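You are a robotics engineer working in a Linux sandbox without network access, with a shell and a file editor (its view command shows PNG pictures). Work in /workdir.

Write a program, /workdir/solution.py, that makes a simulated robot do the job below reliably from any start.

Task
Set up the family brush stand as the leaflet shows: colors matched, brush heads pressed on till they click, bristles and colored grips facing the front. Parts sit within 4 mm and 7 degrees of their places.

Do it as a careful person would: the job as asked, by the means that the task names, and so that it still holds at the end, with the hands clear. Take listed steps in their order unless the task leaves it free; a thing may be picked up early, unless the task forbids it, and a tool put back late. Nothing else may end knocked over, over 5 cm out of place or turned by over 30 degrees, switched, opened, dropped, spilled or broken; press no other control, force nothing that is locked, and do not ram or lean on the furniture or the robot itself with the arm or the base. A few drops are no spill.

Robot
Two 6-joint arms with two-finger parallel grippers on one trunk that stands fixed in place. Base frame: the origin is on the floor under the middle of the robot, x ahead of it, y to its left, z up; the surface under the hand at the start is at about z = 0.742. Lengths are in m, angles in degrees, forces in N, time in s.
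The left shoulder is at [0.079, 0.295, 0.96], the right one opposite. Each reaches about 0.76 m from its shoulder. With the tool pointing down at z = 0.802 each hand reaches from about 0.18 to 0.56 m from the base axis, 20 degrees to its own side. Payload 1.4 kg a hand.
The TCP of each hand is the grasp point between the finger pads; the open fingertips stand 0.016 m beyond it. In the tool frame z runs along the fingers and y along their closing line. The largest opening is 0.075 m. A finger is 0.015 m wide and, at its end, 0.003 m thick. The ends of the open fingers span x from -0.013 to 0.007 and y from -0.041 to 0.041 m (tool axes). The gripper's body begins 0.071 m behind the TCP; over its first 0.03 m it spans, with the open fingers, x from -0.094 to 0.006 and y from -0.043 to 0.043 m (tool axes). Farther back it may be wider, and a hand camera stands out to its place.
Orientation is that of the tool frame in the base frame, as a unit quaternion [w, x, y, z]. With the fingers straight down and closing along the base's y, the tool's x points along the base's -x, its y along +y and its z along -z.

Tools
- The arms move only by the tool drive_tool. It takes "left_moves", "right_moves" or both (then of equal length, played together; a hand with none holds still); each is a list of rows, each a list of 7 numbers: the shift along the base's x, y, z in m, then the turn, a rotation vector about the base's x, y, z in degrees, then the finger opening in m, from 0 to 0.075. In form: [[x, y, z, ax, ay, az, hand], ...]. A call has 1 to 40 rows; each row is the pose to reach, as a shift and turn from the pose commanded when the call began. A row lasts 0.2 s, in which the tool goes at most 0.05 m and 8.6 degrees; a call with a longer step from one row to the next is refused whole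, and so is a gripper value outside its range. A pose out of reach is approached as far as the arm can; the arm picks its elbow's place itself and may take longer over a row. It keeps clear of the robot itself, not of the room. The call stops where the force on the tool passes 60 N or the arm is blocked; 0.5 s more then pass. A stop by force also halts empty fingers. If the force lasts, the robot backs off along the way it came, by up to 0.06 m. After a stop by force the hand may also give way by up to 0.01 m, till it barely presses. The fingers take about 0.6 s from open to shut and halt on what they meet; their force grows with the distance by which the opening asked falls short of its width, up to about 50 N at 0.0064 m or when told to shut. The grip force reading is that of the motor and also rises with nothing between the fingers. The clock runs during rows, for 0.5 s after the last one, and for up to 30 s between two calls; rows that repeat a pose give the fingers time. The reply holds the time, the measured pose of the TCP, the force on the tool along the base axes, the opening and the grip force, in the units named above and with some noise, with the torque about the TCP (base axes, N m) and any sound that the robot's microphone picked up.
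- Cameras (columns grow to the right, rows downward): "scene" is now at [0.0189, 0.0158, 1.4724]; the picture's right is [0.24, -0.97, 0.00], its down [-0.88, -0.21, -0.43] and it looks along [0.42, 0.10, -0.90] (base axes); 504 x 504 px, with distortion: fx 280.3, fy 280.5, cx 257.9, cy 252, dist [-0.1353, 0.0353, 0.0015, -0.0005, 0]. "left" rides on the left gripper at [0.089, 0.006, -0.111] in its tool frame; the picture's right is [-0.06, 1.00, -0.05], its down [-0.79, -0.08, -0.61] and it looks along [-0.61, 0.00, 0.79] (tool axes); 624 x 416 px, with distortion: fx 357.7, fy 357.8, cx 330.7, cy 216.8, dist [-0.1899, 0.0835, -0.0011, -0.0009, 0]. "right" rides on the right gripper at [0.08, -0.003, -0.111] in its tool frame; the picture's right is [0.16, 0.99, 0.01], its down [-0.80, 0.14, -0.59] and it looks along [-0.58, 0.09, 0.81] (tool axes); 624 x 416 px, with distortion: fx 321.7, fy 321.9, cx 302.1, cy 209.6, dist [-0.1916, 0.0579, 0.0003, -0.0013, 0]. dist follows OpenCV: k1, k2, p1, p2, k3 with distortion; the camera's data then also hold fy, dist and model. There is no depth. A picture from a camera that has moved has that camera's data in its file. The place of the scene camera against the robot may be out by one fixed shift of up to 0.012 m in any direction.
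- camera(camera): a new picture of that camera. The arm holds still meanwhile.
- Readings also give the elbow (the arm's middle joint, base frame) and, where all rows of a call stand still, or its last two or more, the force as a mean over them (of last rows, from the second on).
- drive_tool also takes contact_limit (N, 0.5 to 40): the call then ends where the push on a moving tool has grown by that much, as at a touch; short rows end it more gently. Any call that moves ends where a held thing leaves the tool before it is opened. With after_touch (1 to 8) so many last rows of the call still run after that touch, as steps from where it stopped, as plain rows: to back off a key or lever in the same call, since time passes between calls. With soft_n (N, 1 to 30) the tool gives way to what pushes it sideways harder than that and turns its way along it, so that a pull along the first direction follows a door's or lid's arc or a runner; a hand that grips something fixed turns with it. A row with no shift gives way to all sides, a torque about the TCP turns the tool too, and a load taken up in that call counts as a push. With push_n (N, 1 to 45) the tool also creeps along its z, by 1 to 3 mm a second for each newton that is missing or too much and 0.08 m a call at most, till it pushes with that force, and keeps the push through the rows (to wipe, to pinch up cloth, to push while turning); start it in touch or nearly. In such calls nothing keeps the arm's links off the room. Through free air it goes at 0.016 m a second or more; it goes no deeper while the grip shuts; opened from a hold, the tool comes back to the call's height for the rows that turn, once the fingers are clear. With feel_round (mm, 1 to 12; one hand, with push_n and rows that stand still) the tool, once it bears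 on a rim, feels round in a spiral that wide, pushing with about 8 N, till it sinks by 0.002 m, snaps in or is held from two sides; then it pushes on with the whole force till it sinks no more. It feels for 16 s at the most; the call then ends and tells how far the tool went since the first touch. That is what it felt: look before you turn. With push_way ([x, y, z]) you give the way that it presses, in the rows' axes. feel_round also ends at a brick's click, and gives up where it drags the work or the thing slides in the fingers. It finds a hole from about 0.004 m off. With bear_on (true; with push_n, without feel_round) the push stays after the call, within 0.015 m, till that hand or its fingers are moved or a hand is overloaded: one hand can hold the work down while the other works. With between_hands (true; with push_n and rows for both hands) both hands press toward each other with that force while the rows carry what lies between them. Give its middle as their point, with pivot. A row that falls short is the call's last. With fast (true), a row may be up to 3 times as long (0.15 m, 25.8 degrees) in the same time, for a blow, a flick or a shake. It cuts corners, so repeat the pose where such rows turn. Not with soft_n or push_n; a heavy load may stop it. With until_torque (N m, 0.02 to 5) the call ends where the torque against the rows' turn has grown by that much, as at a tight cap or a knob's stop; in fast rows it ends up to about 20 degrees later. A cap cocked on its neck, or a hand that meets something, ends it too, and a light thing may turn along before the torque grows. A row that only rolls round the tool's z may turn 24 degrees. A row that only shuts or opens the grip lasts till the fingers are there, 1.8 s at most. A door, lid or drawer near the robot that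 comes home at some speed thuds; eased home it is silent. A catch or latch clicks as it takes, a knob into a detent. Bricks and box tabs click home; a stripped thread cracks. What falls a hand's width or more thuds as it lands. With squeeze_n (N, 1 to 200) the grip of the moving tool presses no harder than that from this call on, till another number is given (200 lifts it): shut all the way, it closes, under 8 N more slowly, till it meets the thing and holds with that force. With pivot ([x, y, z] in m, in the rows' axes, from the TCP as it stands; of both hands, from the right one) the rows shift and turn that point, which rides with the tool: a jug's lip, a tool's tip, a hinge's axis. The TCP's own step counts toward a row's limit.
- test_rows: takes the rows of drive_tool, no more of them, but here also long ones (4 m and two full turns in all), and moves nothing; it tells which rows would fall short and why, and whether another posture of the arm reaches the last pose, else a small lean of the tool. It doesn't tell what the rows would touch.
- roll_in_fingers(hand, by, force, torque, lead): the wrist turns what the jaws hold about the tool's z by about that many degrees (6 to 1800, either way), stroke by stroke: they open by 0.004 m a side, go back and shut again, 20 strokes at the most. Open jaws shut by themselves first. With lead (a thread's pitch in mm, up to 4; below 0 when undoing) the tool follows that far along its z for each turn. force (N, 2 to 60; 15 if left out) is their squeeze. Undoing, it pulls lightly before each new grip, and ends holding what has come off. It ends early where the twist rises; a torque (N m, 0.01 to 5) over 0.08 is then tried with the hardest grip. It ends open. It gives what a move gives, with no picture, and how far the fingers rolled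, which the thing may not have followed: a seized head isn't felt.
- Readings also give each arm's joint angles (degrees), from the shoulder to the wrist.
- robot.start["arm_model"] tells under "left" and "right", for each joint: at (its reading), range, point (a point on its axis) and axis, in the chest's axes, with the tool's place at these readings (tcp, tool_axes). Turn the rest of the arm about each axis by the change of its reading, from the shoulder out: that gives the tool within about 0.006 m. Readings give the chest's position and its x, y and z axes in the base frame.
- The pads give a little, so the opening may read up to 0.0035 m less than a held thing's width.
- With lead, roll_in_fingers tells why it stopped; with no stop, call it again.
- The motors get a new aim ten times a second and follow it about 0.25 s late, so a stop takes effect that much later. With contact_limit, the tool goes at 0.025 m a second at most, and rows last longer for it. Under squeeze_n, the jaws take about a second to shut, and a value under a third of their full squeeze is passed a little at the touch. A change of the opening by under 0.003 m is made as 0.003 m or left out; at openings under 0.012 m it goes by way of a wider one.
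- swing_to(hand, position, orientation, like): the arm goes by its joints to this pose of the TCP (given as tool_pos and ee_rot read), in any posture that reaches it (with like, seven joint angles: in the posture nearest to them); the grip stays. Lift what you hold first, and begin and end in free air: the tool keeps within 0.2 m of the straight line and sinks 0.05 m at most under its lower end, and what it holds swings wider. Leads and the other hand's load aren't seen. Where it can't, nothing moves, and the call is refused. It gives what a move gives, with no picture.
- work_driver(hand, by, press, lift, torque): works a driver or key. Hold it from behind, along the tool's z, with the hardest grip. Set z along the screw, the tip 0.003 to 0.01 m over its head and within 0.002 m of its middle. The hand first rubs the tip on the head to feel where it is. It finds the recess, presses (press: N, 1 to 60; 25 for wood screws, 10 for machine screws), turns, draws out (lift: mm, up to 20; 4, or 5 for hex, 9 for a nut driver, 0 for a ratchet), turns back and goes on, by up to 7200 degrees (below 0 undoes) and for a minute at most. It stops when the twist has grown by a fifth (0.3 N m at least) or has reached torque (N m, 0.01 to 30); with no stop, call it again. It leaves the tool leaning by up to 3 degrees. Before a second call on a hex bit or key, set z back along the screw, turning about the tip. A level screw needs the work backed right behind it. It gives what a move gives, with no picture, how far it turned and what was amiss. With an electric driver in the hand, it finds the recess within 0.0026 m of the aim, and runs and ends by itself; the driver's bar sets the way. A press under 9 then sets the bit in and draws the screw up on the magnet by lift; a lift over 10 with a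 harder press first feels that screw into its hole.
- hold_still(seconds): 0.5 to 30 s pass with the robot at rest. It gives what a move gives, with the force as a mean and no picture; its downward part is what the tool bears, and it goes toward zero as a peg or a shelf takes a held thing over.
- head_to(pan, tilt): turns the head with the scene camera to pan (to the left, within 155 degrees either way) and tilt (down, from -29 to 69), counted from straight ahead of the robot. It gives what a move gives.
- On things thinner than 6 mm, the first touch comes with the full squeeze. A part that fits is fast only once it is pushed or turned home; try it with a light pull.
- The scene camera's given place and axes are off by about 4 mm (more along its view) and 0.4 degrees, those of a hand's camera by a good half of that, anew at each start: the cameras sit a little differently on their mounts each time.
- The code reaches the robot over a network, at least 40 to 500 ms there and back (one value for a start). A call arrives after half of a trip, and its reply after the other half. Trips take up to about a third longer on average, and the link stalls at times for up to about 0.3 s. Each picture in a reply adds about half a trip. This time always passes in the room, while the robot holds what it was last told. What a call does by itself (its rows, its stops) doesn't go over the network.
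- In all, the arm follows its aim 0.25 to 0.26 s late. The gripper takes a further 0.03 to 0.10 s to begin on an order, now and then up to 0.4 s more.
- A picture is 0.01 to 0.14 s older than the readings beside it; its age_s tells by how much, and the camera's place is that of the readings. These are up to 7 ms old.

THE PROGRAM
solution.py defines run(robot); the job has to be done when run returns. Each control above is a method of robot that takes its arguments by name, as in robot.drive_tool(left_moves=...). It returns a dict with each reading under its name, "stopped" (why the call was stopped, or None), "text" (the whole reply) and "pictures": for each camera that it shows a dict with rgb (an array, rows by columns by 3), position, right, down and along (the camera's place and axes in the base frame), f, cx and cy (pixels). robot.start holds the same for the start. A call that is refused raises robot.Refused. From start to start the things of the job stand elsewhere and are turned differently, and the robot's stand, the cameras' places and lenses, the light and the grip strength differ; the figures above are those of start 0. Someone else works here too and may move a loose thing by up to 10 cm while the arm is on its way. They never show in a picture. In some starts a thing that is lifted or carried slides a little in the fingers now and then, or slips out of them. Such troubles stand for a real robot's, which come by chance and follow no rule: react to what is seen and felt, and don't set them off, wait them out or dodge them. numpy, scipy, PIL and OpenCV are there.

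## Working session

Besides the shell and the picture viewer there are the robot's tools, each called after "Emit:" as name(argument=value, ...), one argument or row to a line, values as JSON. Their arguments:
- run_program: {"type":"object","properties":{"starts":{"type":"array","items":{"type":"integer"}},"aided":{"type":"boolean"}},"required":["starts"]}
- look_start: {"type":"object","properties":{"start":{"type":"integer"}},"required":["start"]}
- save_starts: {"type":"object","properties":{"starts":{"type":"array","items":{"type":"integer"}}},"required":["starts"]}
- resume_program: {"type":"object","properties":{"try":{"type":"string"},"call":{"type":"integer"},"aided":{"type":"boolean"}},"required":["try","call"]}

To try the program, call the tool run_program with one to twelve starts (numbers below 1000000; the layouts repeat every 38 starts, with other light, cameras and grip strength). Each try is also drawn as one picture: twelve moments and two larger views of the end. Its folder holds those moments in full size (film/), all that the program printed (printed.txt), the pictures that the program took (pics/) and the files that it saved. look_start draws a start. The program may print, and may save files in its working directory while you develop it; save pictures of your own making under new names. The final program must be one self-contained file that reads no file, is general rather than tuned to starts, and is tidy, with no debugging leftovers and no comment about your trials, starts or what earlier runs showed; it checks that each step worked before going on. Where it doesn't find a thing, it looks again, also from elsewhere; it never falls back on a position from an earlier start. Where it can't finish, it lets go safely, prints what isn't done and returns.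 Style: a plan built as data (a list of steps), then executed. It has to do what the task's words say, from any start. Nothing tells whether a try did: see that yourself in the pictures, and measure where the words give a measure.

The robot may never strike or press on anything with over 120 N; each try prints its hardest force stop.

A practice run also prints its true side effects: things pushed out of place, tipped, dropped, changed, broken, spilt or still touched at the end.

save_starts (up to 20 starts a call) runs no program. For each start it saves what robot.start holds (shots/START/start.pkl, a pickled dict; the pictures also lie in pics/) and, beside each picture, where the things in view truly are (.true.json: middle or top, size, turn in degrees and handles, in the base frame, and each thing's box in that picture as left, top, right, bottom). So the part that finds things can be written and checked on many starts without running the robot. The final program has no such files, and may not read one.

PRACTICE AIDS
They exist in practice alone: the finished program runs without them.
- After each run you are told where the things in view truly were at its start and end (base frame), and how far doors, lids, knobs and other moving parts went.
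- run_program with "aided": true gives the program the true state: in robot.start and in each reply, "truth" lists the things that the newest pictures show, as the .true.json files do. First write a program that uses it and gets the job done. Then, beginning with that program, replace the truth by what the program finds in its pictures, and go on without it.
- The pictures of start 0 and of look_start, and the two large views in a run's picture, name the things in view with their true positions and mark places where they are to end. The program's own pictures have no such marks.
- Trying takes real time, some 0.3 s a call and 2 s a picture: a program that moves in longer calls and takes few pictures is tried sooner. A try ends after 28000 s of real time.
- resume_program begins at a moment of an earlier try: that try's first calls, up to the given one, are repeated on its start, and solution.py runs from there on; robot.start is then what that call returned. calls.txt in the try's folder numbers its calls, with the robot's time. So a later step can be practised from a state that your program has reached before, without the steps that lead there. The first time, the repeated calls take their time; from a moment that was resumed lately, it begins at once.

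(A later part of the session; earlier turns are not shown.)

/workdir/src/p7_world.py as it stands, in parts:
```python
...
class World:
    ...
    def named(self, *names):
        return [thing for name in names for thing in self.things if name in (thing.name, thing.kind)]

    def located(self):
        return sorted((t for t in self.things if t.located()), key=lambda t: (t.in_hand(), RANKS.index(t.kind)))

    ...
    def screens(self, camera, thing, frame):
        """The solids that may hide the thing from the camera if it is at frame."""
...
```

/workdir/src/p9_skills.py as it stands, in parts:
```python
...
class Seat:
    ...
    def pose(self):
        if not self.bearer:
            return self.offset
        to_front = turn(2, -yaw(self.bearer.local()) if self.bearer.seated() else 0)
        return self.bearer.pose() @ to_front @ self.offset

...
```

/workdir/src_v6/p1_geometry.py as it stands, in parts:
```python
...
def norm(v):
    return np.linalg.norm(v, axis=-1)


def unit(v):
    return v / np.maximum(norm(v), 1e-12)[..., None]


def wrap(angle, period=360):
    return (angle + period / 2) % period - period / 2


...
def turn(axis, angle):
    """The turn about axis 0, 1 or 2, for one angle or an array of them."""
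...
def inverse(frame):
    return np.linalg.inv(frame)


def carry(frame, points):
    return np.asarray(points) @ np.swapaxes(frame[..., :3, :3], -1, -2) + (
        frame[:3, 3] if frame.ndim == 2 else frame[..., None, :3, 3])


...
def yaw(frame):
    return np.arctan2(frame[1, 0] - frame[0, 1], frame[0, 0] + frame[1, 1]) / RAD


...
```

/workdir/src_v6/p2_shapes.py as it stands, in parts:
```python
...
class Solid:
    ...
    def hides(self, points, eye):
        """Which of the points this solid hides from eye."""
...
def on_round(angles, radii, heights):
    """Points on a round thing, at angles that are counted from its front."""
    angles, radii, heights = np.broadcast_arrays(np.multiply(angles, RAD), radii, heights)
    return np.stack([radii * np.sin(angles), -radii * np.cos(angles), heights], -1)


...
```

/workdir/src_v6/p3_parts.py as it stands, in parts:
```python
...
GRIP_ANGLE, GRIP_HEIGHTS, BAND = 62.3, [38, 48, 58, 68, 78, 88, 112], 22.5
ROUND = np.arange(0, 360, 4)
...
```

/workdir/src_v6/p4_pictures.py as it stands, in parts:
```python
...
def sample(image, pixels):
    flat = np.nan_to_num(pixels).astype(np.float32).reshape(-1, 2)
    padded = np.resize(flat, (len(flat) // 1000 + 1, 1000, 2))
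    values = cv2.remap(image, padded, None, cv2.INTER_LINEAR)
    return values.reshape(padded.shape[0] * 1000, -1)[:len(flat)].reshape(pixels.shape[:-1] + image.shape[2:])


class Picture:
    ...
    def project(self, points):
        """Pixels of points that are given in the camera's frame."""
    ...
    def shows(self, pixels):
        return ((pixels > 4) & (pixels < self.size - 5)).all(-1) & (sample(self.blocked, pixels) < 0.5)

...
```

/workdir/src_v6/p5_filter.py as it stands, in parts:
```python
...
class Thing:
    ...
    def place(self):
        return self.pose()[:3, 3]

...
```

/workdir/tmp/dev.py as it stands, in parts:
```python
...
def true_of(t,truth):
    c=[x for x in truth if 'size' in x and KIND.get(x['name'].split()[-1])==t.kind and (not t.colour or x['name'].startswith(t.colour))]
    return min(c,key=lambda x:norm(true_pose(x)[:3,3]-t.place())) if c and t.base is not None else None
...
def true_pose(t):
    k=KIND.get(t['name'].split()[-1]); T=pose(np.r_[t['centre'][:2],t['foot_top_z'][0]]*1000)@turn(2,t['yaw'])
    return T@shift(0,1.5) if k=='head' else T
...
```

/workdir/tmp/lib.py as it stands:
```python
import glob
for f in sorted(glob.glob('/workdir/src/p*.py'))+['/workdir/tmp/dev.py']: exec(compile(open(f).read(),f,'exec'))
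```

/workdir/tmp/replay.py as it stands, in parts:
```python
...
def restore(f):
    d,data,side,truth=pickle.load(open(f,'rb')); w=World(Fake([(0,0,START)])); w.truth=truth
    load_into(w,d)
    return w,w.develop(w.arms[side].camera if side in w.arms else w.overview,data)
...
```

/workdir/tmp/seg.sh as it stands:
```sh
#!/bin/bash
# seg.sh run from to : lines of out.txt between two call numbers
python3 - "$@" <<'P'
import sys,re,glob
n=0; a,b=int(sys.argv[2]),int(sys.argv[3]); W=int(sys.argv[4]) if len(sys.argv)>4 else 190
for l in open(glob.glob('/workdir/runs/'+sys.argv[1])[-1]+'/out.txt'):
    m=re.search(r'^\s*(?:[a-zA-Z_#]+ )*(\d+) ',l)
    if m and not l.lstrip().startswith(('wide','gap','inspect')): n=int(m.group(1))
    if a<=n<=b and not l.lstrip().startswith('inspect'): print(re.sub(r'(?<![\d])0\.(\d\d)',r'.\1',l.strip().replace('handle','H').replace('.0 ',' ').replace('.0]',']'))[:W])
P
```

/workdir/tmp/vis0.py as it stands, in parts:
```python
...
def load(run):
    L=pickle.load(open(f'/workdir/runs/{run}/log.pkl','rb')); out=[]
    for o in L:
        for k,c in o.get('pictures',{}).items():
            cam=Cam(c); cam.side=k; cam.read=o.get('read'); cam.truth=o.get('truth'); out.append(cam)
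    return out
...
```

Emit:
run_program(
  starts=[24,25,27,28,29,30,33,34,35,36],
  aided=true,
)

```text
start 24: the program ran to its end; ended at 1249 s after 637 calls; force stops 0; side effects: none; picture: runs/039_start24/film.png
truly, at the start (base frame, m): family brush stand middle [0.425, 0.189, 0.771], turned 158.0 degrees; pink toothbrush handle middle [0.424, 0.529, 0.838], turned 51.0 degrees; pink ring middle [0.498, -0.198, 0.754], turned -156.0 degrees; blue toothbrush handle middle [0.416, 0.41, 0.838], turned 142.0 degrees; blue ring middle [0.388, -0.031, 0.758], turned 38.0 degrees; green toothbrush handle middle [0.42, 0.47, 0.838], turned -61.0 degrees; green ring middle [0.335, -0.17, 0.758], turned -128.0 degrees; floss box middle [0.367, 0.526, 0.777], turned -150.0 degrees; gray drip saucer middle [0.348, -0.107, 0.761], turned 118.0 degrees; yellow rinsing cup middle [0.309, 0.427, 0.794], turned -83.0 degrees; brush head middle [0.476, -0.001, 0.791], turned -100.0 degrees; brush head middle [0.44, -0.094, 0.791], turned -101.0 degrees; brush head middle [0.474, -0.119, 0.791], turned -86.0 degrees; handle tray middle [0.355, 0.474, 0.758], turned -94.0 degrees; brush head tray middle [0.404, -0.088, 0.762], turned -84.0 degrees
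truly, at the end (base frame, m): family brush stand middle [0.425, 0.188, 0.771], turned 158.0 degrees; pink toothbrush handle middle [0.529, 0.146, 0.858], turned 157.0 degrees; blue toothbrush handle middle [0.481, 0.166, 0.858], turned 158.0 degrees; green toothbrush handle middle [0.432, 0.186, 0.858], turned 158.0 degrees; green ring middle [0.432, 0.186, 0.916], turned -57.0 degrees; floss box middle [0.388, 0.204, 0.797], turned 159.0 degrees; gray drip saucer middle [0.328, 0.228, 0.781], turned 154.0 degrees; yellow rinsing cup middle [0.328, 0.228, 0.818], turned -125.0 degrees; brush head middle [0.529, 0.148, 0.957], turned 160.0 degrees; brush head middle [0.481, 0.168, 0.957], turned 160.0 degrees; brush head middle [0.432, 0.187, 0.956], turned 158.0 degrees; handle tray middle [0.355, 0.474, 0.758], turned -94.0 degrees

start 25: the program ran to its end; ended at 1195 s after 409 calls; force stops 0; side effects: none; picture: runs/039_start25/film.png
truly, at the start (base frame, m): family brush stand middle [0.527, 0.076, 0.755], turned -130.0 degrees; pink toothbrush handle middle [0.534, 0.358, 0.822], turned 174.0 degrees; pink ring middle [0.44, -0.259, 0.742], turned 108.0 degrees; blue toothbrush handle middle [0.53, 0.418, 0.822], turned -147.0 degrees; blue ring middle [0.501, -0.159, 0.742], turned -31.0 degrees; green toothbrush handle middle [0.539, 0.299, 0.822], turned -29.0 degrees; green ring middle [0.464, -0.214, 0.742], turned 88.0 degrees; floss box middle [0.379, 0.382, 0.761], turned 1.0 degrees; gray drip saucer middle [0.414, -0.152, 0.746], turned 83.0 degrees; yellow rinsing cup middle [0.424, 0.319, 0.778], turned -81.0 degrees; brush head middle [0.546, -0.139, 0.775], turned -128.0 degrees; brush head middle [0.545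, -0.209, 0.779], turned -71.0 degrees; brush head middle [0.518, -0.279, 0.775], turned -101.0 degrees; handle tray middle [0.47, 0.353, 0.742], turned -85.0 degrees; brush head tray middle [0.484, -0.19, 0.746], turned -106.0 degrees
truly, at the end (base frame, m): family brush stand middle [0.632, 0.206, 0.755], turned -179.0 degrees; pink toothbrush handle middle [0.514, -0.051, 0.748], turned 92.0 degrees; pink ring middle [0.44, -0.259, 0.742], turned 108.0 degrees; blue toothbrush handle middle [0.53, 0.419, 0.822], turned -147.0 degrees; blue ring middle [0.501, -0.159, 0.742], turned -31.0 degrees; green toothbrush handle middle [0.67, 0.393, 0.748], turned 122.0 degrees; green ring middle [0.464, -0.214, 0.742], turned 88.0 degrees; floss box middle [0.592, 0.207, 0.786], turned -179.0 degrees; gray drip saucer middle [0.529, 0.204, 0.766], turned 81.0 degrees; yellow rinsing cup middle [0.624, -0.092, 0.759], turned -92.0 degrees; brush head middle [0.546, -0.139, 0.775], turned -128.0 degrees; brush head middle [0.545, -0.209, 0.779], turned -71.0 degrees; brush head middle [0.518, -0.279, 0.775], turned -101.0 degrees; handle tray middle [0.469, 0.356, 0.742], turned -86.0 degrees; brush head tray middle [0.484, -0.19, 0.746], turned -106.0 degrees

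start 27: the program ran to its end; ended at 1575 s after 856 calls; force stops 0; side effects: none; picture: runs/039_start27/film.png
truly, at the start (base frame, m): family brush stand middle [0.455, 0.065, 0.762], turned 161.0 degrees; pink toothbrush handle middle [0.484, 0.32, 0.829], turned 91.0 degrees; pink ring middle [0.413, -0.343, 0.745], turned 44.0 degrees; blue toothbrush handle middle [0.493, 0.38, 0.829], turned 66.0 degrees; blue ring middle [0.315, -0.238, 0.749], turned 170.0 degrees; green toothbrush handle middle [0.475, 0.261, 0.829], turned -15.0 degrees; green ring middle [0.349, -0.147, 0.749], turned 154.0 degrees; floss box middle [0.349, 0.392, 0.768], turned 167.0 degrees; gray drip saucer middle [0.291, -0.18, 0.752], turned -149.0 degrees; yellow rinsing cup middle [0.38, 0.309, 0.785], turned 64.0 degrees; brush head middle [0.409, -0.148, 0.782], turned -78.0 degrees; brush head middle [0.406, -0.2, 0.782], turned -121.0 degrees; brush head middle [0.404, -0.252, 0.782], turned -87.0 degrees; handle tray middle [0.42, 0.33, 0.749], turned -98.0 degrees; brush head tray middle [0.364, -0.199, 0.753], turned -95.0 degrees
truly, at the end (base frame, m): family brush stand middle [0.454, 0.065, 0.762], turned 161.0 degrees; pink toothbrush handle middle [0.56, 0.029, 0.849], turned 161.0 degrees; blue toothbrush handle middle [0.511, 0.046, 0.849], turned 162.0 degrees; blue ring middle [0.512, 0.046, 0.907], turned -164.0 degrees; green toothbrush handle middle [0.462, 0.064, 0.849], turned 161.0 degrees; green ring middle [0.462, 0.064, 0.907], turned -159.0 degrees; floss box middle [0.416, 0.078, 0.788], turned -19.0 degrees; gray drip saucer middle [0.356, 0.1, 0.772], turned 0.0 degrees; yellow rinsing cup middle [0.353,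 0.101, 0.809], turned 30.0 degrees; brush head middle [0.561, 0.031, 0.948], turned 161.0 degrees; brush head middle [0.512, 0.048, 0.948], turned 160.0 degrees; brush head middle [0.463, 0.065, 0.948], turned 157.0 degrees; handle tray middle [0.419, 0.33, 0.749], turned -98.0 degrees; brush head tray middle [0.366, -0.201, 0.753], turned -94.0 degrees; blue pajama top middle [0.607, 0.6, 0.771], its own corners (two of the hem, then the upper outer ends) [[0.632, 0.609, 0.753], [0.61, 0.619, 0.742], [0.55, 0.691, 0.742], [0.63, 0.499, 0.757]], the middle of its top edge [0.555, 0.584, 0.742], 22% lying open

start 28: the program ran to its end; ended at 2257 s after 973 calls; force stops 0; side effects: none; picture: runs/039_start28/film.png
truly, at the start (base frame, m): family brush stand middle [0.52, 0.056, 0.763], turned 174.0 degrees; pink toothbrush handle middle [0.532, 0.233, 0.83], turned 116.0 degrees; pink ring middle [0.483, -0.306, 0.75], turned 119.0 degrees; blue toothbrush handle middle [0.562, 0.349, 0.83], turned -114.0 degrees; blue ring middle [0.46, -0.182, 0.75], turned -22.0 degrees; green toothbrush handle middle [0.547, 0.291, 0.83], turned -92.0 degrees; green ring middle [0.405, -0.328, 0.75], turned -117.0 degrees; floss box middle [0.555, 0.439, 0.765], turned -61.0 degrees; gray drip saucer middle [0.425, -0.258, 0.754], turned -89.0 degrees; yellow rinsing cup middle [0.42, 0.27, 0.786], turned 134.0 degrees; brush head middle [0.534, -0.18, 0.787], turned -109.0 degrees; brush head middle [0.551, -0.289, 0.783], turned -59.0 degrees; brush head tray middle [0.475, -0.246, 0.754], turned -85.0 degrees; handle tray middle [0.484, 0.307, 0.75], turned -104.0 degrees
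truly, at the end (base frame, m): family brush stand middle [0.519, 0.056, 0.763], turned 174.0 degrees; pink toothbrush handle middle [0.63, 0.045, 0.85], turned 175.0 degrees; blue toothbrush handle middle [0.578, 0.05, 0.85], turned 175.0 degrees; green toothbrush handle middle [0.526, 0.055, 0.85], turned 175.0 degrees; floss box middle [0.479, 0.059, 0.789], turned 174.0 degrees; gray drip saucer middle [0.415, 0.067, 0.774], turned -61.0 degrees; yellow rinsing cup middle [0.415, 0.068, 0.81], turned 117.0 degrees; brush head middle [0.63, 0.047, 0.949], turned 174.0 degrees; brush head middle [0.578, 0.051, 0.949], turned 174.0 degrees; brush head middle [0.45, -0.103, 0.749], turned -164.0 degrees; handle tray middle [0.483, 0.308, 0.75], turned -105.0 degrees; brush head tray middle [0.478, -0.246, 0.754], turned -86.0 degrees

start 29: the program ran to its end; ended at 1126 s after 647 calls; force stops 0; side effects: none; picture: runs/039_start29/film.png
truly, at the start (base frame, m): family brush stand middle [0.454, 0.006, 0.77], turned -32.0 degrees; pink toothbrush handle middle [0.528, 0.341, 0.837], turned -20.0 degrees; pink ring middle [0.329, -0.322, 0.757], turned 15.0 degrees; blue toothbrush handle middle [0.508, 0.223, 0.837], turned 62.0 degrees; blue ring middle [0.263, -0.307, 0.757], turned 106.0 degrees; green toothbrush handle middle [0.518, 0.282, 0.837], turned 123.0 degrees; green ring middle [0.396, -0.206, 0.757], turned -35.0 degrees; floss box middle [0.457, 0.439, 0.772], turned -57.0 degrees; gray drip saucer middle [0.327, -0.209, 0.761], turned 104.0 degrees; yellow rinsing cup middle [0.407, 0.239, 0.794], turned 88.0 degrees; brush head middle [0.437, -0.195, 0.79], turned -91.0 degrees; brush head middle [0.422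, -0.277, 0.794], turned -73.0 degrees; brush head middle [0.383, -0.342, 0.79], turned -115.0 degrees; brush head tray middle [0.361, -0.259, 0.761], turned -105.0 degrees; handle tray middle [0.454, 0.293, 0.757], turned -100.0 degrees; blue pajama top middle [0.637, 0.551, 0.779], its own corners (two of the hem, then the upper outer ends) [[0.663, 0.558, 0.761], [0.641, 0.569, 0.751], [0.585, 0.644, 0.751], [0.655, 0.449, 0.765]], the middle of its top edge [0.585, 0.537, 0.751], 22% lying open
truly, at the end (base frame, m): family brush stand middle [0.453, 0.006, 0.77], turned -32.0 degrees; pink toothbrush handle middle [0.358, 0.066, 0.857], turned -32.0 degrees; blue toothbrush handle middle [0.402, 0.037, 0.857], turned -33.0 degrees; blue ring middle [0.402, 0.037, 0.915], turned -144.0 degrees; green toothbrush handle middle [0.446, 0.011, 0.857], turned -32.0 degrees; green ring middle [0.446, 0.01, 0.915], turned -5.0 degrees; floss box middle [0.488, -0.015, 0.796], turned -32.0 degrees; gray drip saucer middle [0.541, -0.05, 0.781], turned 72.0 degrees; yellow rinsing cup middle [0.541, -0.051, 0.818], turned 60.0 degrees; brush head middle [0.445, 0.01, 0.957], turned -31.0 degrees; brush head middle [0.401, 0.036, 0.957], turned -27.0 degrees; brush head middle [0.357, 0.065, 0.956], turned -33.0 degrees; brush head tray middle [0.36, -0.256, 0.761], turned -106.0 degrees; handle tray middle [0.454, 0.293, 0.757], turned -100.0 degrees; blue pajama top middle [0.637, 0.551, 0.779], its own corners (two of the hem, then the upper outer ends) [[0.663, 0.558, 0.761], [0.641, 0.569, 0.751], [0.585, 0.644, 0.751], [0.655, 0.449, 0.765]], the middle of its top edge [0.585, 0.537, 0.751], 22% lying open

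start 30: the program ran to its end; ended at 1395 s after 745 calls; force stops 0; side effects: none; picture: runs/039_start30/film.png
truly, at the start (base frame, m): family brush stand middle [0.433, 0.026, 0.766], turned 112.0 degrees; pink toothbrush handle middle [0.418, 0.235, 0.833], turned 128.0 degrees; pink ring middle [0.401, -0.399, 0.749], turned -76.0 degrees; blue toothbrush handle middle [0.42, 0.295, 0.833], turned -10.0 degrees; blue ring middle [0.268, -0.337, 0.753], turned 18.0 degrees; green toothbrush handle middle [0.422, 0.355, 0.833], turned -146.0 degrees; green ring middle [0.359, -0.205, 0.753], turned 50.0 degrees; floss box middle [0.337, 0.329, 0.772], turned 111.0 degrees; gray drip saucer middle [0.272, -0.263, 0.756], turned -180.0 degrees; yellow rinsing cup middle [0.301, 0.269, 0.789], turned -142.0 degrees; brush head middle [0.404, -0.206, 0.79], turned -95.0 degrees; brush head middle [0.399, -0.266, 0.79], turned -95.0 degrees; brush head middle [0.394, -0.326, 0.79], turned -95.0 degrees; brush head tray middle [0.336, -0.261, 0.757], turned -95.0 degrees; handle tray middle [0.355, 0.297, 0.753], turned -92.0 degrees
truly, at the end (base frame, m): family brush stand middle [0.431, 0.025, 0.766], turned 111.0 degrees; pink toothbrush handle middle [0.471, -0.08, 0.853], turned 109.0 degrees; pink ring middle [0.472, -0.08, 0.911], turned -49.0 degrees; blue toothbrush handle middle [0.452, -0.031, 0.853], turned 111.0 degrees; blue ring middle [0.453, -0.03, 0.911], turned -31.0 degrees; green toothbrush handle middle [0.434, 0.018, 0.853], turned 112.0 degrees; green ring middle [0.434, 0.018, 0.911], turned 95.0 degrees; floss box middle [0.418, 0.062, 0.792], turned -69.0 degrees; gray drip saucer middle [0.394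, 0.122, 0.776], turned -153.0 degrees; yellow rinsing cup middle [0.394, 0.124, 0.813], turned -166.0 degrees; brush head middle [0.473, -0.079, 0.952], turned 113.0 degrees; brush head middle [0.454, -0.03, 0.952], turned 111.0 degrees; brush head middle [0.435, 0.018, 0.951], turned 108.0 degrees; handle tray middle [0.354, 0.296, 0.753], turned -92.0 degrees; brush head tray middle [0.333, -0.261, 0.757], turned -95.0 degrees; blue pajama top middle [0.608, 0.534, 0.774], its own corners (two of the hem, then the upper outer ends) [[0.633, 0.542, 0.757], [0.612, 0.552, 0.746], [0.555, 0.626, 0.746], [0.627, 0.433, 0.76]], the middle of its top edge [0.556, 0.52, 0.746], 22% lying open

start 33: the program ran to its end; ended at 1795 s after 996 calls; force stops 0; side effects: none; picture: runs/039_start33/film.png
truly, at the start (base frame, m): family brush stand middle [0.525, 0.013, 0.752], turned -2.0 degrees; pink toothbrush handle middle [0.532, 0.373, 0.819], turned 41.0 degrees; pink ring middle [0.489, -0.382, 0.735], turned 173.0 degrees; blue toothbrush handle middle [0.531, 0.313, 0.819], turned -112.0 degrees; blue ring middle [0.439, -0.167, 0.739], turned 11.0 degrees; green toothbrush handle middle [0.529, 0.253, 0.819], turned 136.0 degrees; green ring middle [0.398, -0.3, 0.739], turned -170.0 degrees; floss box middle [0.445, 0.331, 0.758], turned -99.0 degrees; gray drip saucer middle [0.407, -0.225, 0.742], turned -93.0 degrees; yellow rinsing cup middle [0.409, 0.286, 0.775], turned -109.0 degrees; brush head middle [0.517, -0.185, 0.775], turned -49.0 degrees; brush head middle [0.504, -0.268, 0.771], turned -74.0 degrees; brush head middle [0.506, -0.303, 0.775], turned -95.0 degrees; brush head tray middle [0.448, -0.238, 0.743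], turned -95.0 degrees; handle tray middle [0.466, 0.314, 0.739], turned -91.0 degrees
truly, at the end (base frame, m): family brush stand middle [0.533, -0.023, 0.752], turned 14.0 degrees; pink toothbrush handle middle [0.424, -0.052, 0.839], turned 14.0 degrees; pink ring middle [0.424, -0.052, 0.897], turned -137.0 degrees; blue toothbrush handle middle [0.474, -0.038, 0.839], turned 12.0 degrees; blue ring middle [0.474, -0.038, 0.897], turned -42.0 degrees; green toothbrush handle middle [0.524, -0.026, 0.839], turned 12.0 degrees; green ring middle [0.524, -0.026, 0.897], turned 154.0 degrees; floss box middle [0.571, -0.013, 0.778], turned -166.0 degrees; gray drip saucer middle [0.634, 0.002, 0.762], turned -79.0 degrees; yellow rinsing cup middle [0.633, 0.003, 0.799], turned -117.0 degrees; brush head middle [0.525, -0.028, 0.938], turned 12.0 degrees; brush head middle [0.474, -0.04, 0.937], turned 18.0 degrees; brush head middle [0.424, -0.054, 0.938], turned 13.0 degrees; handle tray middle [0.464, 0.314, 0.739], turned -91.0 degrees; brush head tray middle [0.454, -0.238, 0.743], turned -94.0 degrees

start 34: the program ran to its end; ended at 1238 s after 540 calls; force stops 0; side effects: none; picture: runs/039_start34/film.png
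truly, at the start (base frame, m): family brush stand middle [0.427, 0.012, 0.758], turned -47.0 degrees; pink toothbrush handle middle [0.4, 0.233, 0.825], turned -116.0 degrees; pink ring middle [0.386, -0.194, 0.745], turned -14.0 degrees; blue toothbrush handle middle [0.408, 0.353, 0.825], turned 22.0 degrees; blue ring middle [0.365, -0.266, 0.745], turned -78.0 degrees; green toothbrush handle middle [0.404, 0.293, 0.825], turned 121.0 degrees; green ring middle [0.349, -0.382, 0.741], turned 144.0 degrees; floss box middle [0.332, 0.357, 0.764], turned -39.0 degrees; gray drip saucer middle [0.321, -0.22, 0.749], turned -36.0 degrees; yellow rinsing cup middle [0.308, 0.266, 0.781], turned 8.0 degrees; brush head middle [0.45, -0.207, 0.778], turned -91.0 degrees; brush head middle [0.446, -0.253, 0.782], turned -88.0 degrees; brush head middle [0.448, -0.313, 0.782], turned -88.0 degrees; brush head tray middle [0.383, -0.255, 0.749], turned -88.0 degrees; handle tray middle [0.339, 0.297, 0.745], turned -94.0 degrees
truly, at the end (base frame, m): family brush stand middle [0.427, 0.012, 0.758], turned -47.0 degrees; pink toothbrush handle middle [0.351, 0.093, 0.845], turned -46.0 degrees; pink ring middle [0.352, 0.094, 0.903], turned 20.0 degrees; blue toothbrush handle middle [0.385, 0.056, 0.845], turned -47.0 degrees; blue ring middle [0.386, 0.056, 0.903], turned -38.0 degrees; green toothbrush handle middle [0.422, 0.018, 0.845], turned -47.0 degrees; green ring middle [0.422, 0.017, 0.903], turned -91.0 degrees; floss box middle [0.454, -0.018, 0.784], turned -47.0 degrees; gray drip saucer middle [0.498, -0.065, 0.769], turned -88.0 degrees; yellow rinsing cup middle [0.497, -0.066, 0.805], turned 17.0 degrees; brush head middle [0.421, 0.017, 0.944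], turned -47.0 degrees; brush head middle [0.384, 0.055, 0.944], turned -47.0 degrees; brush head middle [0.35, 0.092, 0.944], turned -46.0 degrees; handle tray middle [0.338, 0.297, 0.745], turned -93.0 degrees; brush head tray middle [0.386, -0.256, 0.749], turned -89.0 degrees; blue pajama top middle [0.509, 0.58, 0.767], its own corners (two of the hem, then the upper outer ends) [[0.533, 0.592, 0.749], [0.509, 0.599, 0.739], [0.44, 0.662, 0.738], [0.546, 0.483, 0.753]], the middle of its top edge [0.46, 0.557, 0.739], 22% lying open

start 35: the program ran to its end; ended at 1831 s after 959 calls; force stops 0; side effects: none; picture: runs/039_start35/film.png
truly, at the start (base frame, m): family brush stand middle [0.568, 0.119, 0.755], turned 1.0 degrees; pink toothbrush handle middle [0.517, 0.412, 0.822], turned 7.0 degrees; pink ring middle [0.531, -0.261, 0.738], turned -136.0 degrees; blue toothbrush handle middle [0.51, 0.352, 0.822], turned -38.0 degrees; blue ring middle [0.493, -0.071, 0.742], turned -112.0 degrees; green toothbrush handle middle [0.525, 0.471, 0.822], turned -33.0 degrees; green ring middle [0.442, -0.259, 0.738], turned 141.0 degrees; floss box middle [0.394, 0.497, 0.761], turned 102.0 degrees; gray drip saucer middle [0.481, -0.17, 0.745], turned -102.0 degrees; yellow rinsing cup middle [0.432, 0.375, 0.778], turned 179.0 degrees; brush head middle [0.545, -0.093, 0.774], turned -116.0 degrees; brush head middle [0.554, -0.138, 0.778], turned -97.0 degrees; brush head middle [0.547, -0.198, 0.778], turned -97.0 degrees; handle tray middle [0.453, 0.42, 0.742], turned -97.0 degrees; brush head tray middle [0.491, -0.131, 0.746], turned -97.0 degrees
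truly, at the end (base frame, m): family brush stand middle [0.568, 0.119, 0.755], turned 1.0 degrees; pink toothbrush handle middle [0.456, 0.117, 0.842], turned 1.0 degrees; pink ring middle [0.455, 0.117, 0.9], turned 179.0 degrees; blue toothbrush handle middle [0.507, 0.118, 0.842], turned 1.0 degrees; blue ring middle [0.508, 0.118, 0.9], turned -95.0 degrees; green toothbrush handle middle [0.56, 0.118, 0.842], turned 1.0 degrees; green ring middle [0.559, 0.118, 0.9], turned -155.0 degrees; floss box middle [0.608, 0.12, 0.781], turned 1.0 degrees; gray drip saucer middle [0.672, 0.12, 0.765], turned -74.0 degrees; yellow rinsing cup middle [0.674, 0.119, 0.802], turned 156.0 degrees; brush head middle [0.56, 0.117, 0.941], turned 2.0 degrees; brush head middle [0.507, 0.117, 0.94], turned 1.0 degrees; brush head middle [0.456, 0.115, 0.941], turned 2.0 degrees; handle tray middle [0.451, 0.42, 0.742], turned -97.0 degrees

start 36: the program ran to its end; ended at 1248 s after 706 calls; force stops 0; side effects: none; picture: runs/039_start36/film.png
truly, at the start (base frame, m): family brush stand middle [0.55, 0.025, 0.766], turned 57.0 degrees; pink ring middle [0.382, -0.309, 0.753], turned 137.0 degrees; blue toothbrush handle middle [0.497, 0.236, 0.833], turned 153.0 degrees; blue ring middle [0.431, -0.329, 0.753], turned -103.0 degrees; green toothbrush handle middle [0.494, 0.356, 0.833], turned 172.0 degrees; green ring middle [0.495, -0.209, 0.753], turned -21.0 degrees; floss box middle [0.455, 0.434, 0.768], turned 158.0 degrees; gray drip saucer middle [0.431, -0.26, 0.756], turned -84.0 degrees; yellow rinsing cup middle [0.373, 0.257, 0.789], turned -42.0 degrees; brush head middle [0.557, -0.206, 0.79], turned -100.0 degrees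; brush head middle [0.546, -0.265, 0.79], turned -100.0 degrees; brush head middle [0.537, -0.309, 0.786], turned -97.0 degrees; handle tray middle [0.431, 0.295, 0.753], turned -89.0 degrees; brush head tray middle [0.483, -0.253, 0.757], turned -100.0 degrees
truly, at the end (base frame, m): family brush stand middle [0.55, 0.025, 0.766], turned 57.0 degrees; pink toothbrush handle middle [0.488, -0.069, 0.853], turned 57.0 degrees; pink ring middle [0.489, -0.069, 0.911], turned -162.0 degrees; blue toothbrush handle middle [0.517, -0.026, 0.853], turned 57.0 degrees; blue ring middle [0.518, -0.025, 0.911], turned -146.0 degrees; green toothbrush handle middle [0.545, 0.018, 0.853], turned 56.0 degrees; green ring middle [0.545, 0.018, 0.911], turned -7.0 degrees; floss box middle [0.572, 0.058, 0.792], turned 57.0 degrees; gray drip saucer middle [0.607, 0.112, 0.776], turned -97.0 degrees; yellow rinsing cup middle [0.605, 0.114, 0.813], turned -52.0 degrees; brush head middle [0.547, 0.017, 0.952], turned 55.0 degrees; brush head middle [0.518, -0.027, 0.952], turned 55.0 degrees; brush head middle [0.49, -0.07, 0.952], turned 58.0 degrees; handle tray middle [0.43, 0.294, 0.753], turned -89.0 degrees; brush head tray middle [0.483, -0.253, 0.757], turned -101.0 degrees
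```

```bash
cd /workdir && python3 tmp/judge.py '039*'; N=70 python3 tmp/ev.py '039_*' | sed 's/D:[a-z]*[0-9]* | //g; s/## [0-9]* heard: snap | //g; s/grasp, grasp, //g; s/reach, reach, //g' | cut -c1-2200
```

```text
039_start24 OK  1.5mm green head; 2deg pink head; tilt 1 green ring; snaps 3
039_start25 FAIL 579.2mm pink ring; 89deg pink handle; tilt 90 pink handle; snaps 0
039_start27 OK  3.5mm yellow rinsing cup; 4deg green head; tilt 0 floss box; snaps 3
039_start28 FAIL 186.2mm green head; 1deg pink handle; tilt 0 floss box; snaps 2
039_start29 OK  2.0mm yellow rinsing cup; 5deg blue head; tilt 0 floss box; snaps 3
039_start30 OK  2.0mm yellow rinsing cup; 3deg green head; tilt 0 floss box; snaps 3
039_start33 OK  2.5mm pink head; 4deg blue head; tilt 0 floss box; snaps 3
039_start34 OK  2.2mm yellow rinsing cup; 1deg pink handle; tilt 0 floss box; snaps 3
039_start35 OK  2.8mm yellow rinsing cup; 1deg pink head; tilt 1 pink head; snaps 3
039_start36 OK  2.5mm yellow rinsing cup; 2deg blue head; tilt 0 floss box; snaps 3
== 039_start24
MOVED head 356-364 [ 2.  3. -1.] | MOVED head 384-392 [4. 0. 1.] | ## stopped 579 stopped in row 15 (right hand): the arm was blocked; the commanded pose is now the measured one | D:c636
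== 039_start25
MOVED brush 205-214 [-7.  6. -1.] | MOVED brush 254-263 [112. 124. -48.] | MOVED handle 254-263 [-1.  3. -1.] | BLOCKED 282 pink handle 3.9 for -0.5 | TROUBLE 323 neither hand can bring the pink handle to its place plan_carry | TROUBLE 356 neither hand can bring the pink handle to its place plan_carry | TROUBLE 396 neither hand can bring the cup to its place plan_carry | TROUBLE 398 neither hand can bring the cup to its place plan_carry | TROUBLE 400 neither hand can bring the cup to its place plan_carry | TROUBLE 402 neither hand can bring the cup to its place plan_carry | TROUBLE 404 neither hand can bring the cup to its place plan_carry | TROUBLE 406 neither hand can bring the cup to its place plan_carry | TROUBLE 408 neither hand can bring the cup to its place plan_carry | Stopped because neither hand can bring the cup to its place. Not done: handles into their sockets, grips to th
== 039_start27
BLOCKED 648 head 21.8 for 14 | D:c855
== 039_start28
BLOCKED 420 blue ring 6.7 for 0 | TROUBLE 437 the green ring is not where it was confirm | BLOCKED 481 green ring 7.1 for 0 | MOVED head 560-567 [ 3.  0. -1.] | ## stopped 599 stopped in row 15 (left hand): the arm was blocked; the commanded pose is now the measured one | TROUBLE 659 the head is not where it was confirm | TROUBLE 669 the head is not where it was confirm | TROUBLE 713 the head is not where it was confirm | TROUBLE 774 the head is not where it was read_turn | TROUBLE 828 the fingers do not get to the head reach, reach | TROUBLE 848 the fingers do not get to the head reach, reach | TROUBLE 868 the fingers do not get to the head reach, reach | TROUBLE 888 the fingers do not get to the head reach, reach | TROUBLE 908 the fingers do not get to the head reach, reach | TROUBLE 928 the fingers do not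 get to the head reach, reach | TROUBLE 948 the fingers do not get to the head reach, reach | TROUBLE 968 the fingers do not get to the head reach, reach | Stopped because the fingers do not get to the head. Not done: heads pressed on, bristles to the front; everyth
== 039_start29
BLOCKED 314 green ring 5.8 for 0 | MOVED head 373-381 [-1.  3. -1.] | D:c646
== 039_start30
MOVED head 517-519 [-3.  0.  0.] | Stopped because the green handle does not face the front. Not done: everything still in place; each head has c
== 039_start33
TROUBLE 111 the floss is not where it was confirm | TROUBLE 129 the fingers missed the floss grasp, grasp | MOVED brush 125-133 [ 3. -2.  1.] | BLOCKED 182 floss 4.3 for 0 | ## 466 heard: thud | ## stopped 466 stopped in row 17 (left hand): the held thing left the tool; the commanded pose is now the meas | TROUBLE 467 the left arm was stopped in row 17 (left hand): the held thing left the tool; the commanded pose i | MOVED brush 501-503 [  0. -10.   5.] | MOVED brush 503-505 [  2. -11.   4.] | MOVED brush 505-514 [  3. -13.   6.] | TROUBLE 531 the stand is not where it was insert, insert | MOVED head 626-634 [ 5. -1.  1.] | D:c995
== 039_start34
MOVED head 285-293 [ 1.  3. -1.] | MOVED head 315-323 [ 2. -4.  0.] | D:c539
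== 039_start35
MOVED head 559-563 [-3. -3.  0.] | BLOCKED 649 head 22.0 for 14 | ## 675 heard: thud | TROUBLE 752 the place is out of reach insert, insert, travel, go | D:c958
== 039_start36
BLOCKED 365 green ring 6.0 for 0 | D:c705
```

```bash
cd /workdir && tmp/seg.sh '039_*t25' 186 285 200; python3 tmp/calls.py 2>&1 | head -3; cat tmp/calls.py
```

```text
187 l pinkH(148,.86,.80,0) [0 -4 3 -76.8] [0.8 -4 2.8 -0.6] est[-1.1 0.2 0.2 0.2 0.3 -0.2] true[1 -0.8 0 76] tilt 0,0
191 l pinkH(182,.88,.86,1) [0.4 -4.9 3.4 -76.8] [0.8 -4 2.8 -0.6] est[-0.9 0.1 0.6 0.1 -0.3 -0.2] true[0 0.2 0 76] tilt 0,0
twist 191 pink H 105.2
grasp 191 pink H left pitch 40 z 103 q [10.9 47 71.7 26.9 72 -24.3] doubt 5.0
193 l pinkH(224,.80,.84,5) [1.4 -4.5 2.8 -86.9]
195 l pinkH(266,.77,.75,0) [1.5 -4.6 2.8 -86.7]
197 l pinkH(281,.72,.66,1) [1.5 -4.7 2.8 -86.6]
201 l pinkH(216,.70,.66,1) [0.4 -4.4 2.9 -86.7]
gap 26.9 in hand [-0.1 0.1 -0.1 -0.8 -0.4 0.5]
203 l pinkH(216,.67,.63,0) [1.1 -3.2 3.4 -87.1]
205 l pinkH(216,.61,.59,1) [-0.2 -5.2 1.7 -3.1]
wide pink H .83,6->1.27 [-1.7 -2.9 -15.3 6.9 -3.7 -0.4]
214 l pinkH(243,.65,.63,16) [1.4 -6.2 2.6 -34.2]
223 l pinkH(245,.62,.59,2) [2.3 -5.3 3.1 -34.6]
233 l pinkH(244,.60,.59,1) [2 -5.7 2.8 -150.6]
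237 l pinkH(171,.83,1.00,16) floss!(59,.20,.69,0) [4.3 -6.3 3.6 -156.4]
twist 237 pink H 174.6
grasp 237 pink H left pitch 50 z 87 q [8.9 43.1 87.8 6.4 65.7 -24.1] doubt 2.9
wide head 1.53,8->1.88 [-2.4 1.1 9.4 0.3 4 -0.1]
239 l pinkH(204,.76,.74,8) [5.7 -7.8 2.2 -163.9]
241 l pinkH(224,.65,.68,2) [5.7 -7.6 2.3 -163.8]
243 l pinkH(228,.59,.74,10) [5.5 -7.4 2.3 -163.8]
248 l pinkH(137,.64,.70,2) [4.2 -6.7 1.6 -163]
gap 26.9 in hand [-0.1 -2.4 0.4 1.5 0.2 0.4]
250 l pinkH(133,.64,.80,2) [3.6 -5.7 2.9 -162.4]
252 l pinkH(130,.60,.70,4) [3.9 -7.2 2.1 -162.7]
254 l pinkH(132,.60,.72,4) [1.5 -1.9 0.9 -2.3]
263 l pinkH(273,.43,.67,5) [0.6 -4.2 0.6 5.8]
wide pink H .99,2->1.37 [-0.3 1.8 0.6 -1.2 -0.2 -0.5]
272 l pinkH(268,.61,.76,10) [0.8 -3.7 2.8 5.7]
BLOCKED 282 pink H 3.9 for -0.5
Traceback (most recent call last):
  File "/workdir/tmp/calls.py", line 3, in <module>
    L=pickle.load(open(glob.glob('/workdir/runs/'+sys.argv[1])[-1]+'/calls.pkl','rb'))
# calls.py run a b [name...]
from replay import *
L=pickle.load(open(glob.glob('/workdir/runs/'+sys.argv[1])[-1]+'/calls.pkl','rb'))
for n in range(int(sys.argv[2]),int(sys.argv[3])+1):
    name,kw,o=L[n]; s='left' if 'left_moves' in kw or kw.get('camera',kw.get('hand'))=='left' else 'right'; line=f'{n} {name[:3]}'
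    if s+'_tool_pos' in o:
        r=kw.get(s+'_moves',[[0]*7]); line+=f" {len(r)} {fmt(np.array(r[-1][:3])*1000)} p{fmt(np.array(o[s+'_tool_pos'])*1000)} F{np.round(o[s+'_force']).astype(int)} g{o[s+'_finger_gap']*1000:.1f}"
    tp=np.array(o.get(s+'_tool_pos',[0,0,0])) if s+'_tool_pos' in o else tp if 'tp' in dir() else np.zeros(3)
    for k in sys.argv[4:]:
        c=[t for t in o.get('truth',[]) if k in t['name'] and 'size' in t and ('tray' in k)==('tray' in t['name'])]
        if c and name=='camera':
            t=min(c,key=lambda t:norm(t['centre']-tp)); line+=f" {k}{np.round(np.r_[t['centre'][:2],t['foot_top_z'][0]]*1000).astype(int)} y{t['yaw']:.0f} t{t['tilt']}"
    print(line,*[l[:40] for l in o['text'].splitlines() if l.startswith('heard')],(o.get('stopped') or '')[:70])
```

```bash
cd /workdir && tmp/seg.sh '039_*t25' 155 186 160; cd tmp; python3 calls.py '039_*t25' 200 266 'pink tooth' stand | grep -v ' dri [345] ' ; python3 zoom.py 6 230 039_start25:191:pinkhandle 039_start25:193:pinkhandle 039_start25:205:pinkhandle 039_start25:237:pinkhandle 039_start25:254:pinkhandle 039_start25:263:pinkhandle && echo done
```

```text
156 l pinkH(221,.89,.87,1) [2.5 -1.9 2.8 -76.8]
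158 l pinkH(213,.86,.85,0) [2.5 -1.9 2.8 -76.8]
162 l pinkH(148,.81,.94,1) [2.7 -1.7 2.9 -76.7]
gap 26.9 in hand [0 -0.3 -0.8 -0.2 -0 -0.3]
164 l pinkH(148,.78,.84,1) [1.6 -2.1 3.3 -76.5]
insert 164 pink H ending -105,0
166 l pinkH(148,.84,.75,1) [1.6 -3.1 3.6 -77] [0.8 -4 2.8 -0.6] est[-6.3 -0.2 23.3 -0.1 1.4 -0.4] true[-4 -1.8 22 76] tilt 2,0
168 l pinkH(148,.86,.76,0) [0.6 -3.1 3 -76.9] [0.8 -4 2.8 -0.6] est[-4.6 -0.2 20.3 -0.1 1 -0.3] true[-2 -1.8 20 76] tilt 1,0
173 l pinkH(148,.80,.68,0) [1.5 -3 3.1 -76.3] [0.8 -4 2.8 -0.6] est[-0.4 -0.5 21.9 -0.3 0.1 0.3] true[0 -1.8 21 76] tilt 0,0
175 l pinkH(148,.83,.68,0) [1.6 -3 3.3 -76.2] [0.8 -4 2.8 -0.6] est[-0.3 -0.6 22 -0.4 0.1 0.4] true[0 -1.8 21 76] tilt 0,0
185 l pinkH(148,.87,.77,0) [0.1 -4.5 2.7 -76.4] [0.8 -4 2.8 -0.6] est[-2.2 -0.6 6.9 -0.1 0.4 0.3] true[0 -0.8 7 76] tilt 0,0
200 dri 2 [0.0 0.0 0.0] p[601.3 161.4 857.7] F[-1  0  0] g26.9 
201 cam pink tooth[600 162 758] y-159 t0 stand[527  76 734] y-130 t0 
202 dri 24 [-0.5 -1.7 3.0] p[600.3 161.4 858.2] F[-1  0 -1] g26.9 
203 cam pink tooth[599 162 758] y-119 t0 stand[527  76 734] y-130 t0 
204 dri 19 [-2.3 -0.3 -8.8] p[599.8 160.3 858.7] F[-3  2  0] g26.9 
205 cam pink tooth[599 162 758] y-89 t0 stand[527  76 734] y-130 t0 
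206 dri 14 [52.0 -42.7 32.5] p[645.8 97.2 880.4] F[ 1 -2  0] g29.6 
207 dri 6 [-62.3 14.3 -20.2] p[595.6 129.5 865.5] F[ 1  0 -1] g26.9 
214 cam pink tooth[593 157 762] y-144 t7 stand[520  82 734] y-131 t0 
223 cam pink tooth[595 160 758] y-141 t4 stand[520  82 734] y-131 t0 
233 cam pink tooth[595 161 758] y-141 t4 stand[520  82 734] y-131 t0 
234 dri 1 [4.9 -1.6 18.7] p[599.3 156.9 858.7] F[0 0 1] g26.9 
235 dri 2 [0.0 0.0 0.0] p[599.3 156.8 858.8] F[-1  0 -1] g44.1 
236 dri 11 [-26.1 34.3 48.1] p[580.1 190.7 901.2] F[ 2 -1 -1] g44.1 
237 cam pink tooth[594 166 758] y-141 t0 stand[520  82 734] y-131 t0 
238 dri 6 [-1.1 -5.3 -29.3] p[573.0 188.1 871.3] F[ 3  0 -1] g44.1 
239 cam pink tooth[594 166 758] y-141 t0 stand[520  82 734] y-131 t0 
240 dri 9 [21.8 -16.8 -32.6] p[588.2 171.9 851.0] F[-3  1  0] g44.1 
241 cam pink tooth[594 166 758] y-141 t0 stand[520  82 734] y-131 t0 
242 dri 7 [8.1 -9.3 -11.3] p[596.9 163.8 840.8] F[-3  1  0] g44.1 
243 cam pink tooth[594 166 758] y-141 t0 stand[520  82 734] y-131 t0 
247 dri 2 [0.0 0.0 0.0] p[597.1 162.6 839.6] F[ 0  0 -1] g26.9 
248 cam pink tooth[593 165 758] y-141 t1 stand[520  82 734] y-131 t0 
249 dri 18 [1.4 -0.8 13.2] p[598.4 163.8 840.2] F[ 3  0 -1] g26.9 
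250 cam pink tooth[594 166 758] y-116 t1 stand[520  82 734] y-131 t0 
251 dri 19 [-0.9 0.6 -18.6] p[597.7 165.0 840.4] F[-2  1 -1] g26.5 
252 cam pink tooth[594 166 758] y-84 t1 stand[520  82 734] y-131 t0 
253 dri 19 [-1.5 1.7 3.9] p[596.9 165.3 843.6] F[-3  3 -1] g26.5 
254 cam pink tooth[595 165 758] y-53 t1 stand[520  82 734] y-131 t0 
255 dri 24 [151.2 -70.3 141.2] p[744.8 93.5 944.1] F[ 2 -1 -3] g26.9 
256 dri 13 [-281.2 72.0 -12.3] p[466.0 164.6 966.1] F[ 0  0 -1] g26.9 
257 dri 11 [124.2 -78.2 -62.0] p[586.6 91.2 899.5] F[ 0  0 -1] g26.9 
258 dri 6 [-25.4 40.5 -59.4] p[564.4 134.7 838.2] F[ 0  0 -2] g26.9 
263 cam pink tooth[570 160 756] y149 t17 stand[632 206 734] y-179 t0 
done
```

View /workdir/tmp/a.png

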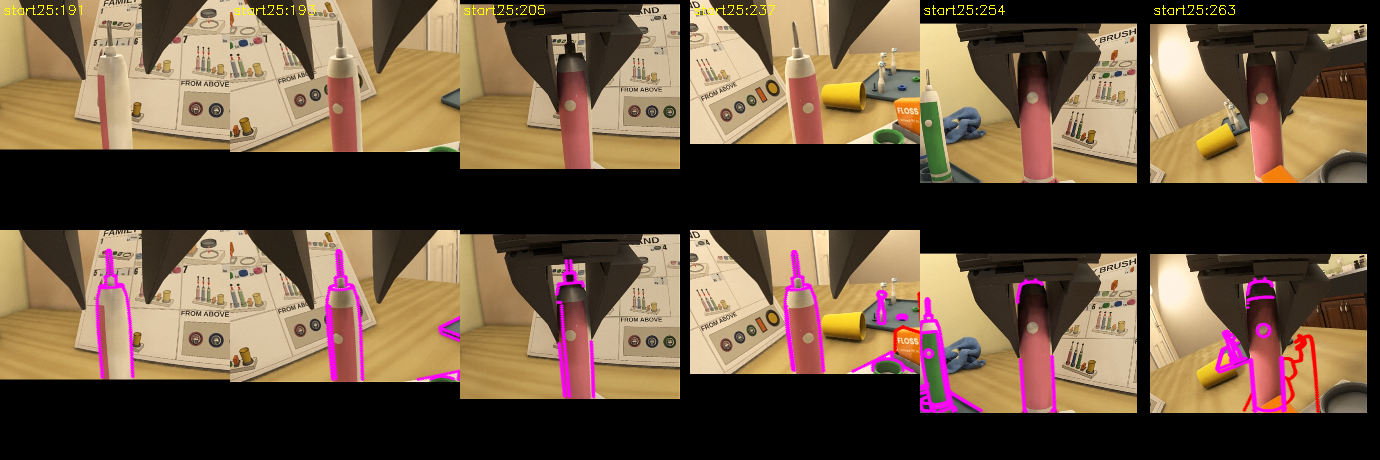

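```bash
cd /workdir/tmp && cat replay.py && cat > c1.py <<'E'
# hue of the true grip and of the white body, for handles in close pictures of each run
from replay import *
import os
for d in sorted(sum([glob.glob('/workdir/runs/'+a) for a in sys.argv[1:]],[])):
    R={}
    for f in sorted(glob.glob(d+'/s*.pkl'))[5::6]:
        try: w,p=restore(f)
        except Exception: continue
        if not p.camera.arm: continue
        truth=pickle.load(open(f,'rb'))[3]
        for h in w.named('handle'):
            if not h.located(): continue
            x=true_of(h,truth)
            if not x or x['tilt']>3 or norm(true_pose(x)[:3,3]-h.place())>15: continue
            view=inverse(p.camera.pose())@h.pose()@turn(2,x['yaw']-yaw(h.pose()))
            if norm(view[:3,3])>330: continue
            pts=on_round(ROUND[:,None],14.1,np.array(GRIP_HEIGHTS)); eye=inverse(view)[:3,3]; px=p.project(carry(view,pts))
            shown=p.shows(px)&((unit((eye-pts)[...,:2])*unit(pts[...,:2])).sum(-1)>0.6)
            for solid,frame in w.screens(p.camera,h,p.camera.pose()@view):
                back=inverse(frame); shown[shown]=~solid.hides(carry(back@view,pts[shown]),back[:3,3])
            for key,m in ((h.colour,np.abs(wrap(ROUND))<45),('white',np.abs(wrap(ROUND))>85)):
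                s=shown&m[:,None]
                if s.sum()>25:
                    c=np.median(sample(p.smooth,px[s]),0); hh,ss,vv=cv2.cvtColor((c/255).astype(np.float32)[None,None],cv2.COLOR_RGB2HSV)[0,0]
                    R.setdefault((p.camera.name[0],key),[]).append((wrap(hh) if key in('pink','white') else hh,ss))
    out=[]
    for k in sorted(R):
        a=np.array(R[k]); out.append(f"{k[0]}{k[1][0].upper()} {np.percentile(a[:,0],10):.0f}..{np.percentile(a[:,0],90):.0f}/{np.percentile(a[:,1],90 if k[1]=='white' else 10):.2f}")
    print(d[14:].replace('start',''),' '.join(out).replace('/0.','/.'),flush=True)
E
(python3 c1.py '039*' > c1a.txt &  python3 c1.py '038*' > c1b.txt; wait); cat c1a.txt c1b.txt
```

```text
exec(open('/workdir/tmp/lib.py').read())
class Fake:
    def __init__(s,L): s.start=L[0][2]
def replay(f,init=True):
    L=pickle.load(open(f,'rb')); w=World(Fake(L)); T={}
    for _,_,o in L:
        for t in o.get('truth',[]):
            if 'size' in t: T.setdefault((t['name'],)+(tuple(np.round(np.array(t['centre'][:2])*100)) if t['name']=='brush head' else ()),t)
    w.truth=list(T.values())
    if init: from_truth(w,w.truth)
    for n,(name,kw,o) in enumerate(L):
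        if name=='drive_tool':
            a=w.arms['left' if 'left_moves' in kw else 'right']; q=a.q; a.listen(o)
            if norm(a.q-q)>2: a.command=a.q+DRAG*np.sign(a.q-q)
        if name=='camera':
            c=kw['camera']; cam=w.overview if c=='scene' else w.arms[c].camera
            yield n,w,w.develop(cam,o['pictures'][c])
START=pickle.load(open('/workdir/shots/0/start.pkl','rb'))
def restore(f):
    d,data,side,truth=pickle.load(open(f,'rb')); w=World(Fake([(0,0,START)])); w.truth=truth
    load_into(w,d)
    return w,w.develop(w.arms[side].camera if side in w.arms else w.overview,data)
if __name__=='__main__':
    for f in sys.argv[1:]:
        for n,w,p in replay(f'/workdir/runs/{f}/calls.pkl'):
            ms=w.study(p); overlay(w,p,ms,f'/workdir/runs/{f}/r{n:03d}')
            if len(sys.argv)==2: print(n,p.camera.name,f'F{p.fm.quality:.2f},{p.fm.surprise:.0f}' if hasattr(p,'fm') else '',brief(ms))
        for t in w.things: print(t.name,difference(t.pose(),true_pose(t.true)),end='; ')
        print([w.state.x[a.camera.slots] for a in w.arms.values()])
039_24 lB 217..240/.18 lG 89..105/.47 lP 0..8/.39 lW 32..41/.36
039_25 lB 222..222/.48 lG 104..105/.54 lP 7..8/.59 lW 36..38/.37
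039_27 lB 222..223/.50 lG 106..113/.59 lP 2..3/.53 lW 37..41/.28 rW 44..48/.20
039_28 lB 216..217/.57 lG 100..109/.60 lP -20..-19/.51 lW 24..28/.20 rW 38..47/.23
039_29 lP -20..-20/.50 lW 17..24/.25 rB 222..224/.58 rG 117..118/.44 rP -20..-20/.42 rW 19..19/.01
039_30 lB 213..218/.43 lG 103..104/.47 lP -20..-14/.34 lW 32..40/.30 rB 219..219/.63 rW 28..31/.31
039_33 lB 218..221/.58 lW 37..49/.36 rB 222..225/.48 rG 105..111/.52 rP -7..-5/.48 rW 32..34/.26
039_34 lB 219..219/.63 lG 117..117/.56 lP -5..3/.45 lW 49..68/.23 rB 220..221/.60 rG 103..109/.39 rP -13..-13/.49
039_35 lB 218..221/.55 lG 103..103/.61 lW 26..31/.30 rB 223..225/.53 rG 100..102/.57 rP -12..6/.43 rW 19..21/.29
039_36 lP -11..-7/.57 lW 13..21/.35 rB 224..229/.48 rG 102..102/.57 rP -10..-10/.56 rW 16..19/.34
038_11 lB 225..231/.48 lG 115..117/.46 lP -16..-14/.51 lW 2..24/.16 rB 225..226/.57 rG 111..115/.45 rP -17..-14/.51
038_15 lB 221..224/.38 lG 96..102/.46 lP -11..-7/.51 lW 25..33/.24
038_16 lB 216..218/.38 lG 112..114/.54 lW 45..55/.22 rB 218..221/.52 rG 110..112/.59 rP -6..-5/.49 rW 38..38/.22
038_17 lB 222..222/.61 lP -19..-19/.52 lW -12..19/.20 rB 219..220/.64 rG 115..117/.54 rP -16..-13/.41 rW 69..69/.08
038_18 lG 88..93/.56 lW 25..28/.37 rB 218..223/.47 rG 95..98/.59 rP -17..-17/.53 rW 14..14/.24
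038_19 lB 226..226/.54 lG 108..110/.50 lP -7..4/.50 lW 23..32/.38 rB 219..229/.28 rG 90..102/.49 rP -5..-4/.49
038_20 lB 220..220/.53 lG 104..113/.52 lP -10..-7/.49 lW 24..33/.26 rW 40..43/.12
038_21 lB 223..229/.46 lG 115..119/.46 lP -18..-3/.38 lW 21..27/.31 rB 220..222/.62 rG 109..110/.53 rP -23..-22/.49 rW -8..12/.21
038_22 lP -10..-4/.49 lW 32..39/.35 rB 219..219/.44 rG 99..100/.56 rP 0..1/.49 rW 32..32/.36
038_23 lG 94..94/.33 lW 18..27/.21 rB 221..224/.50 rG 111..112/.50 rP -12..-11/.38 rW 35..44/.17
```

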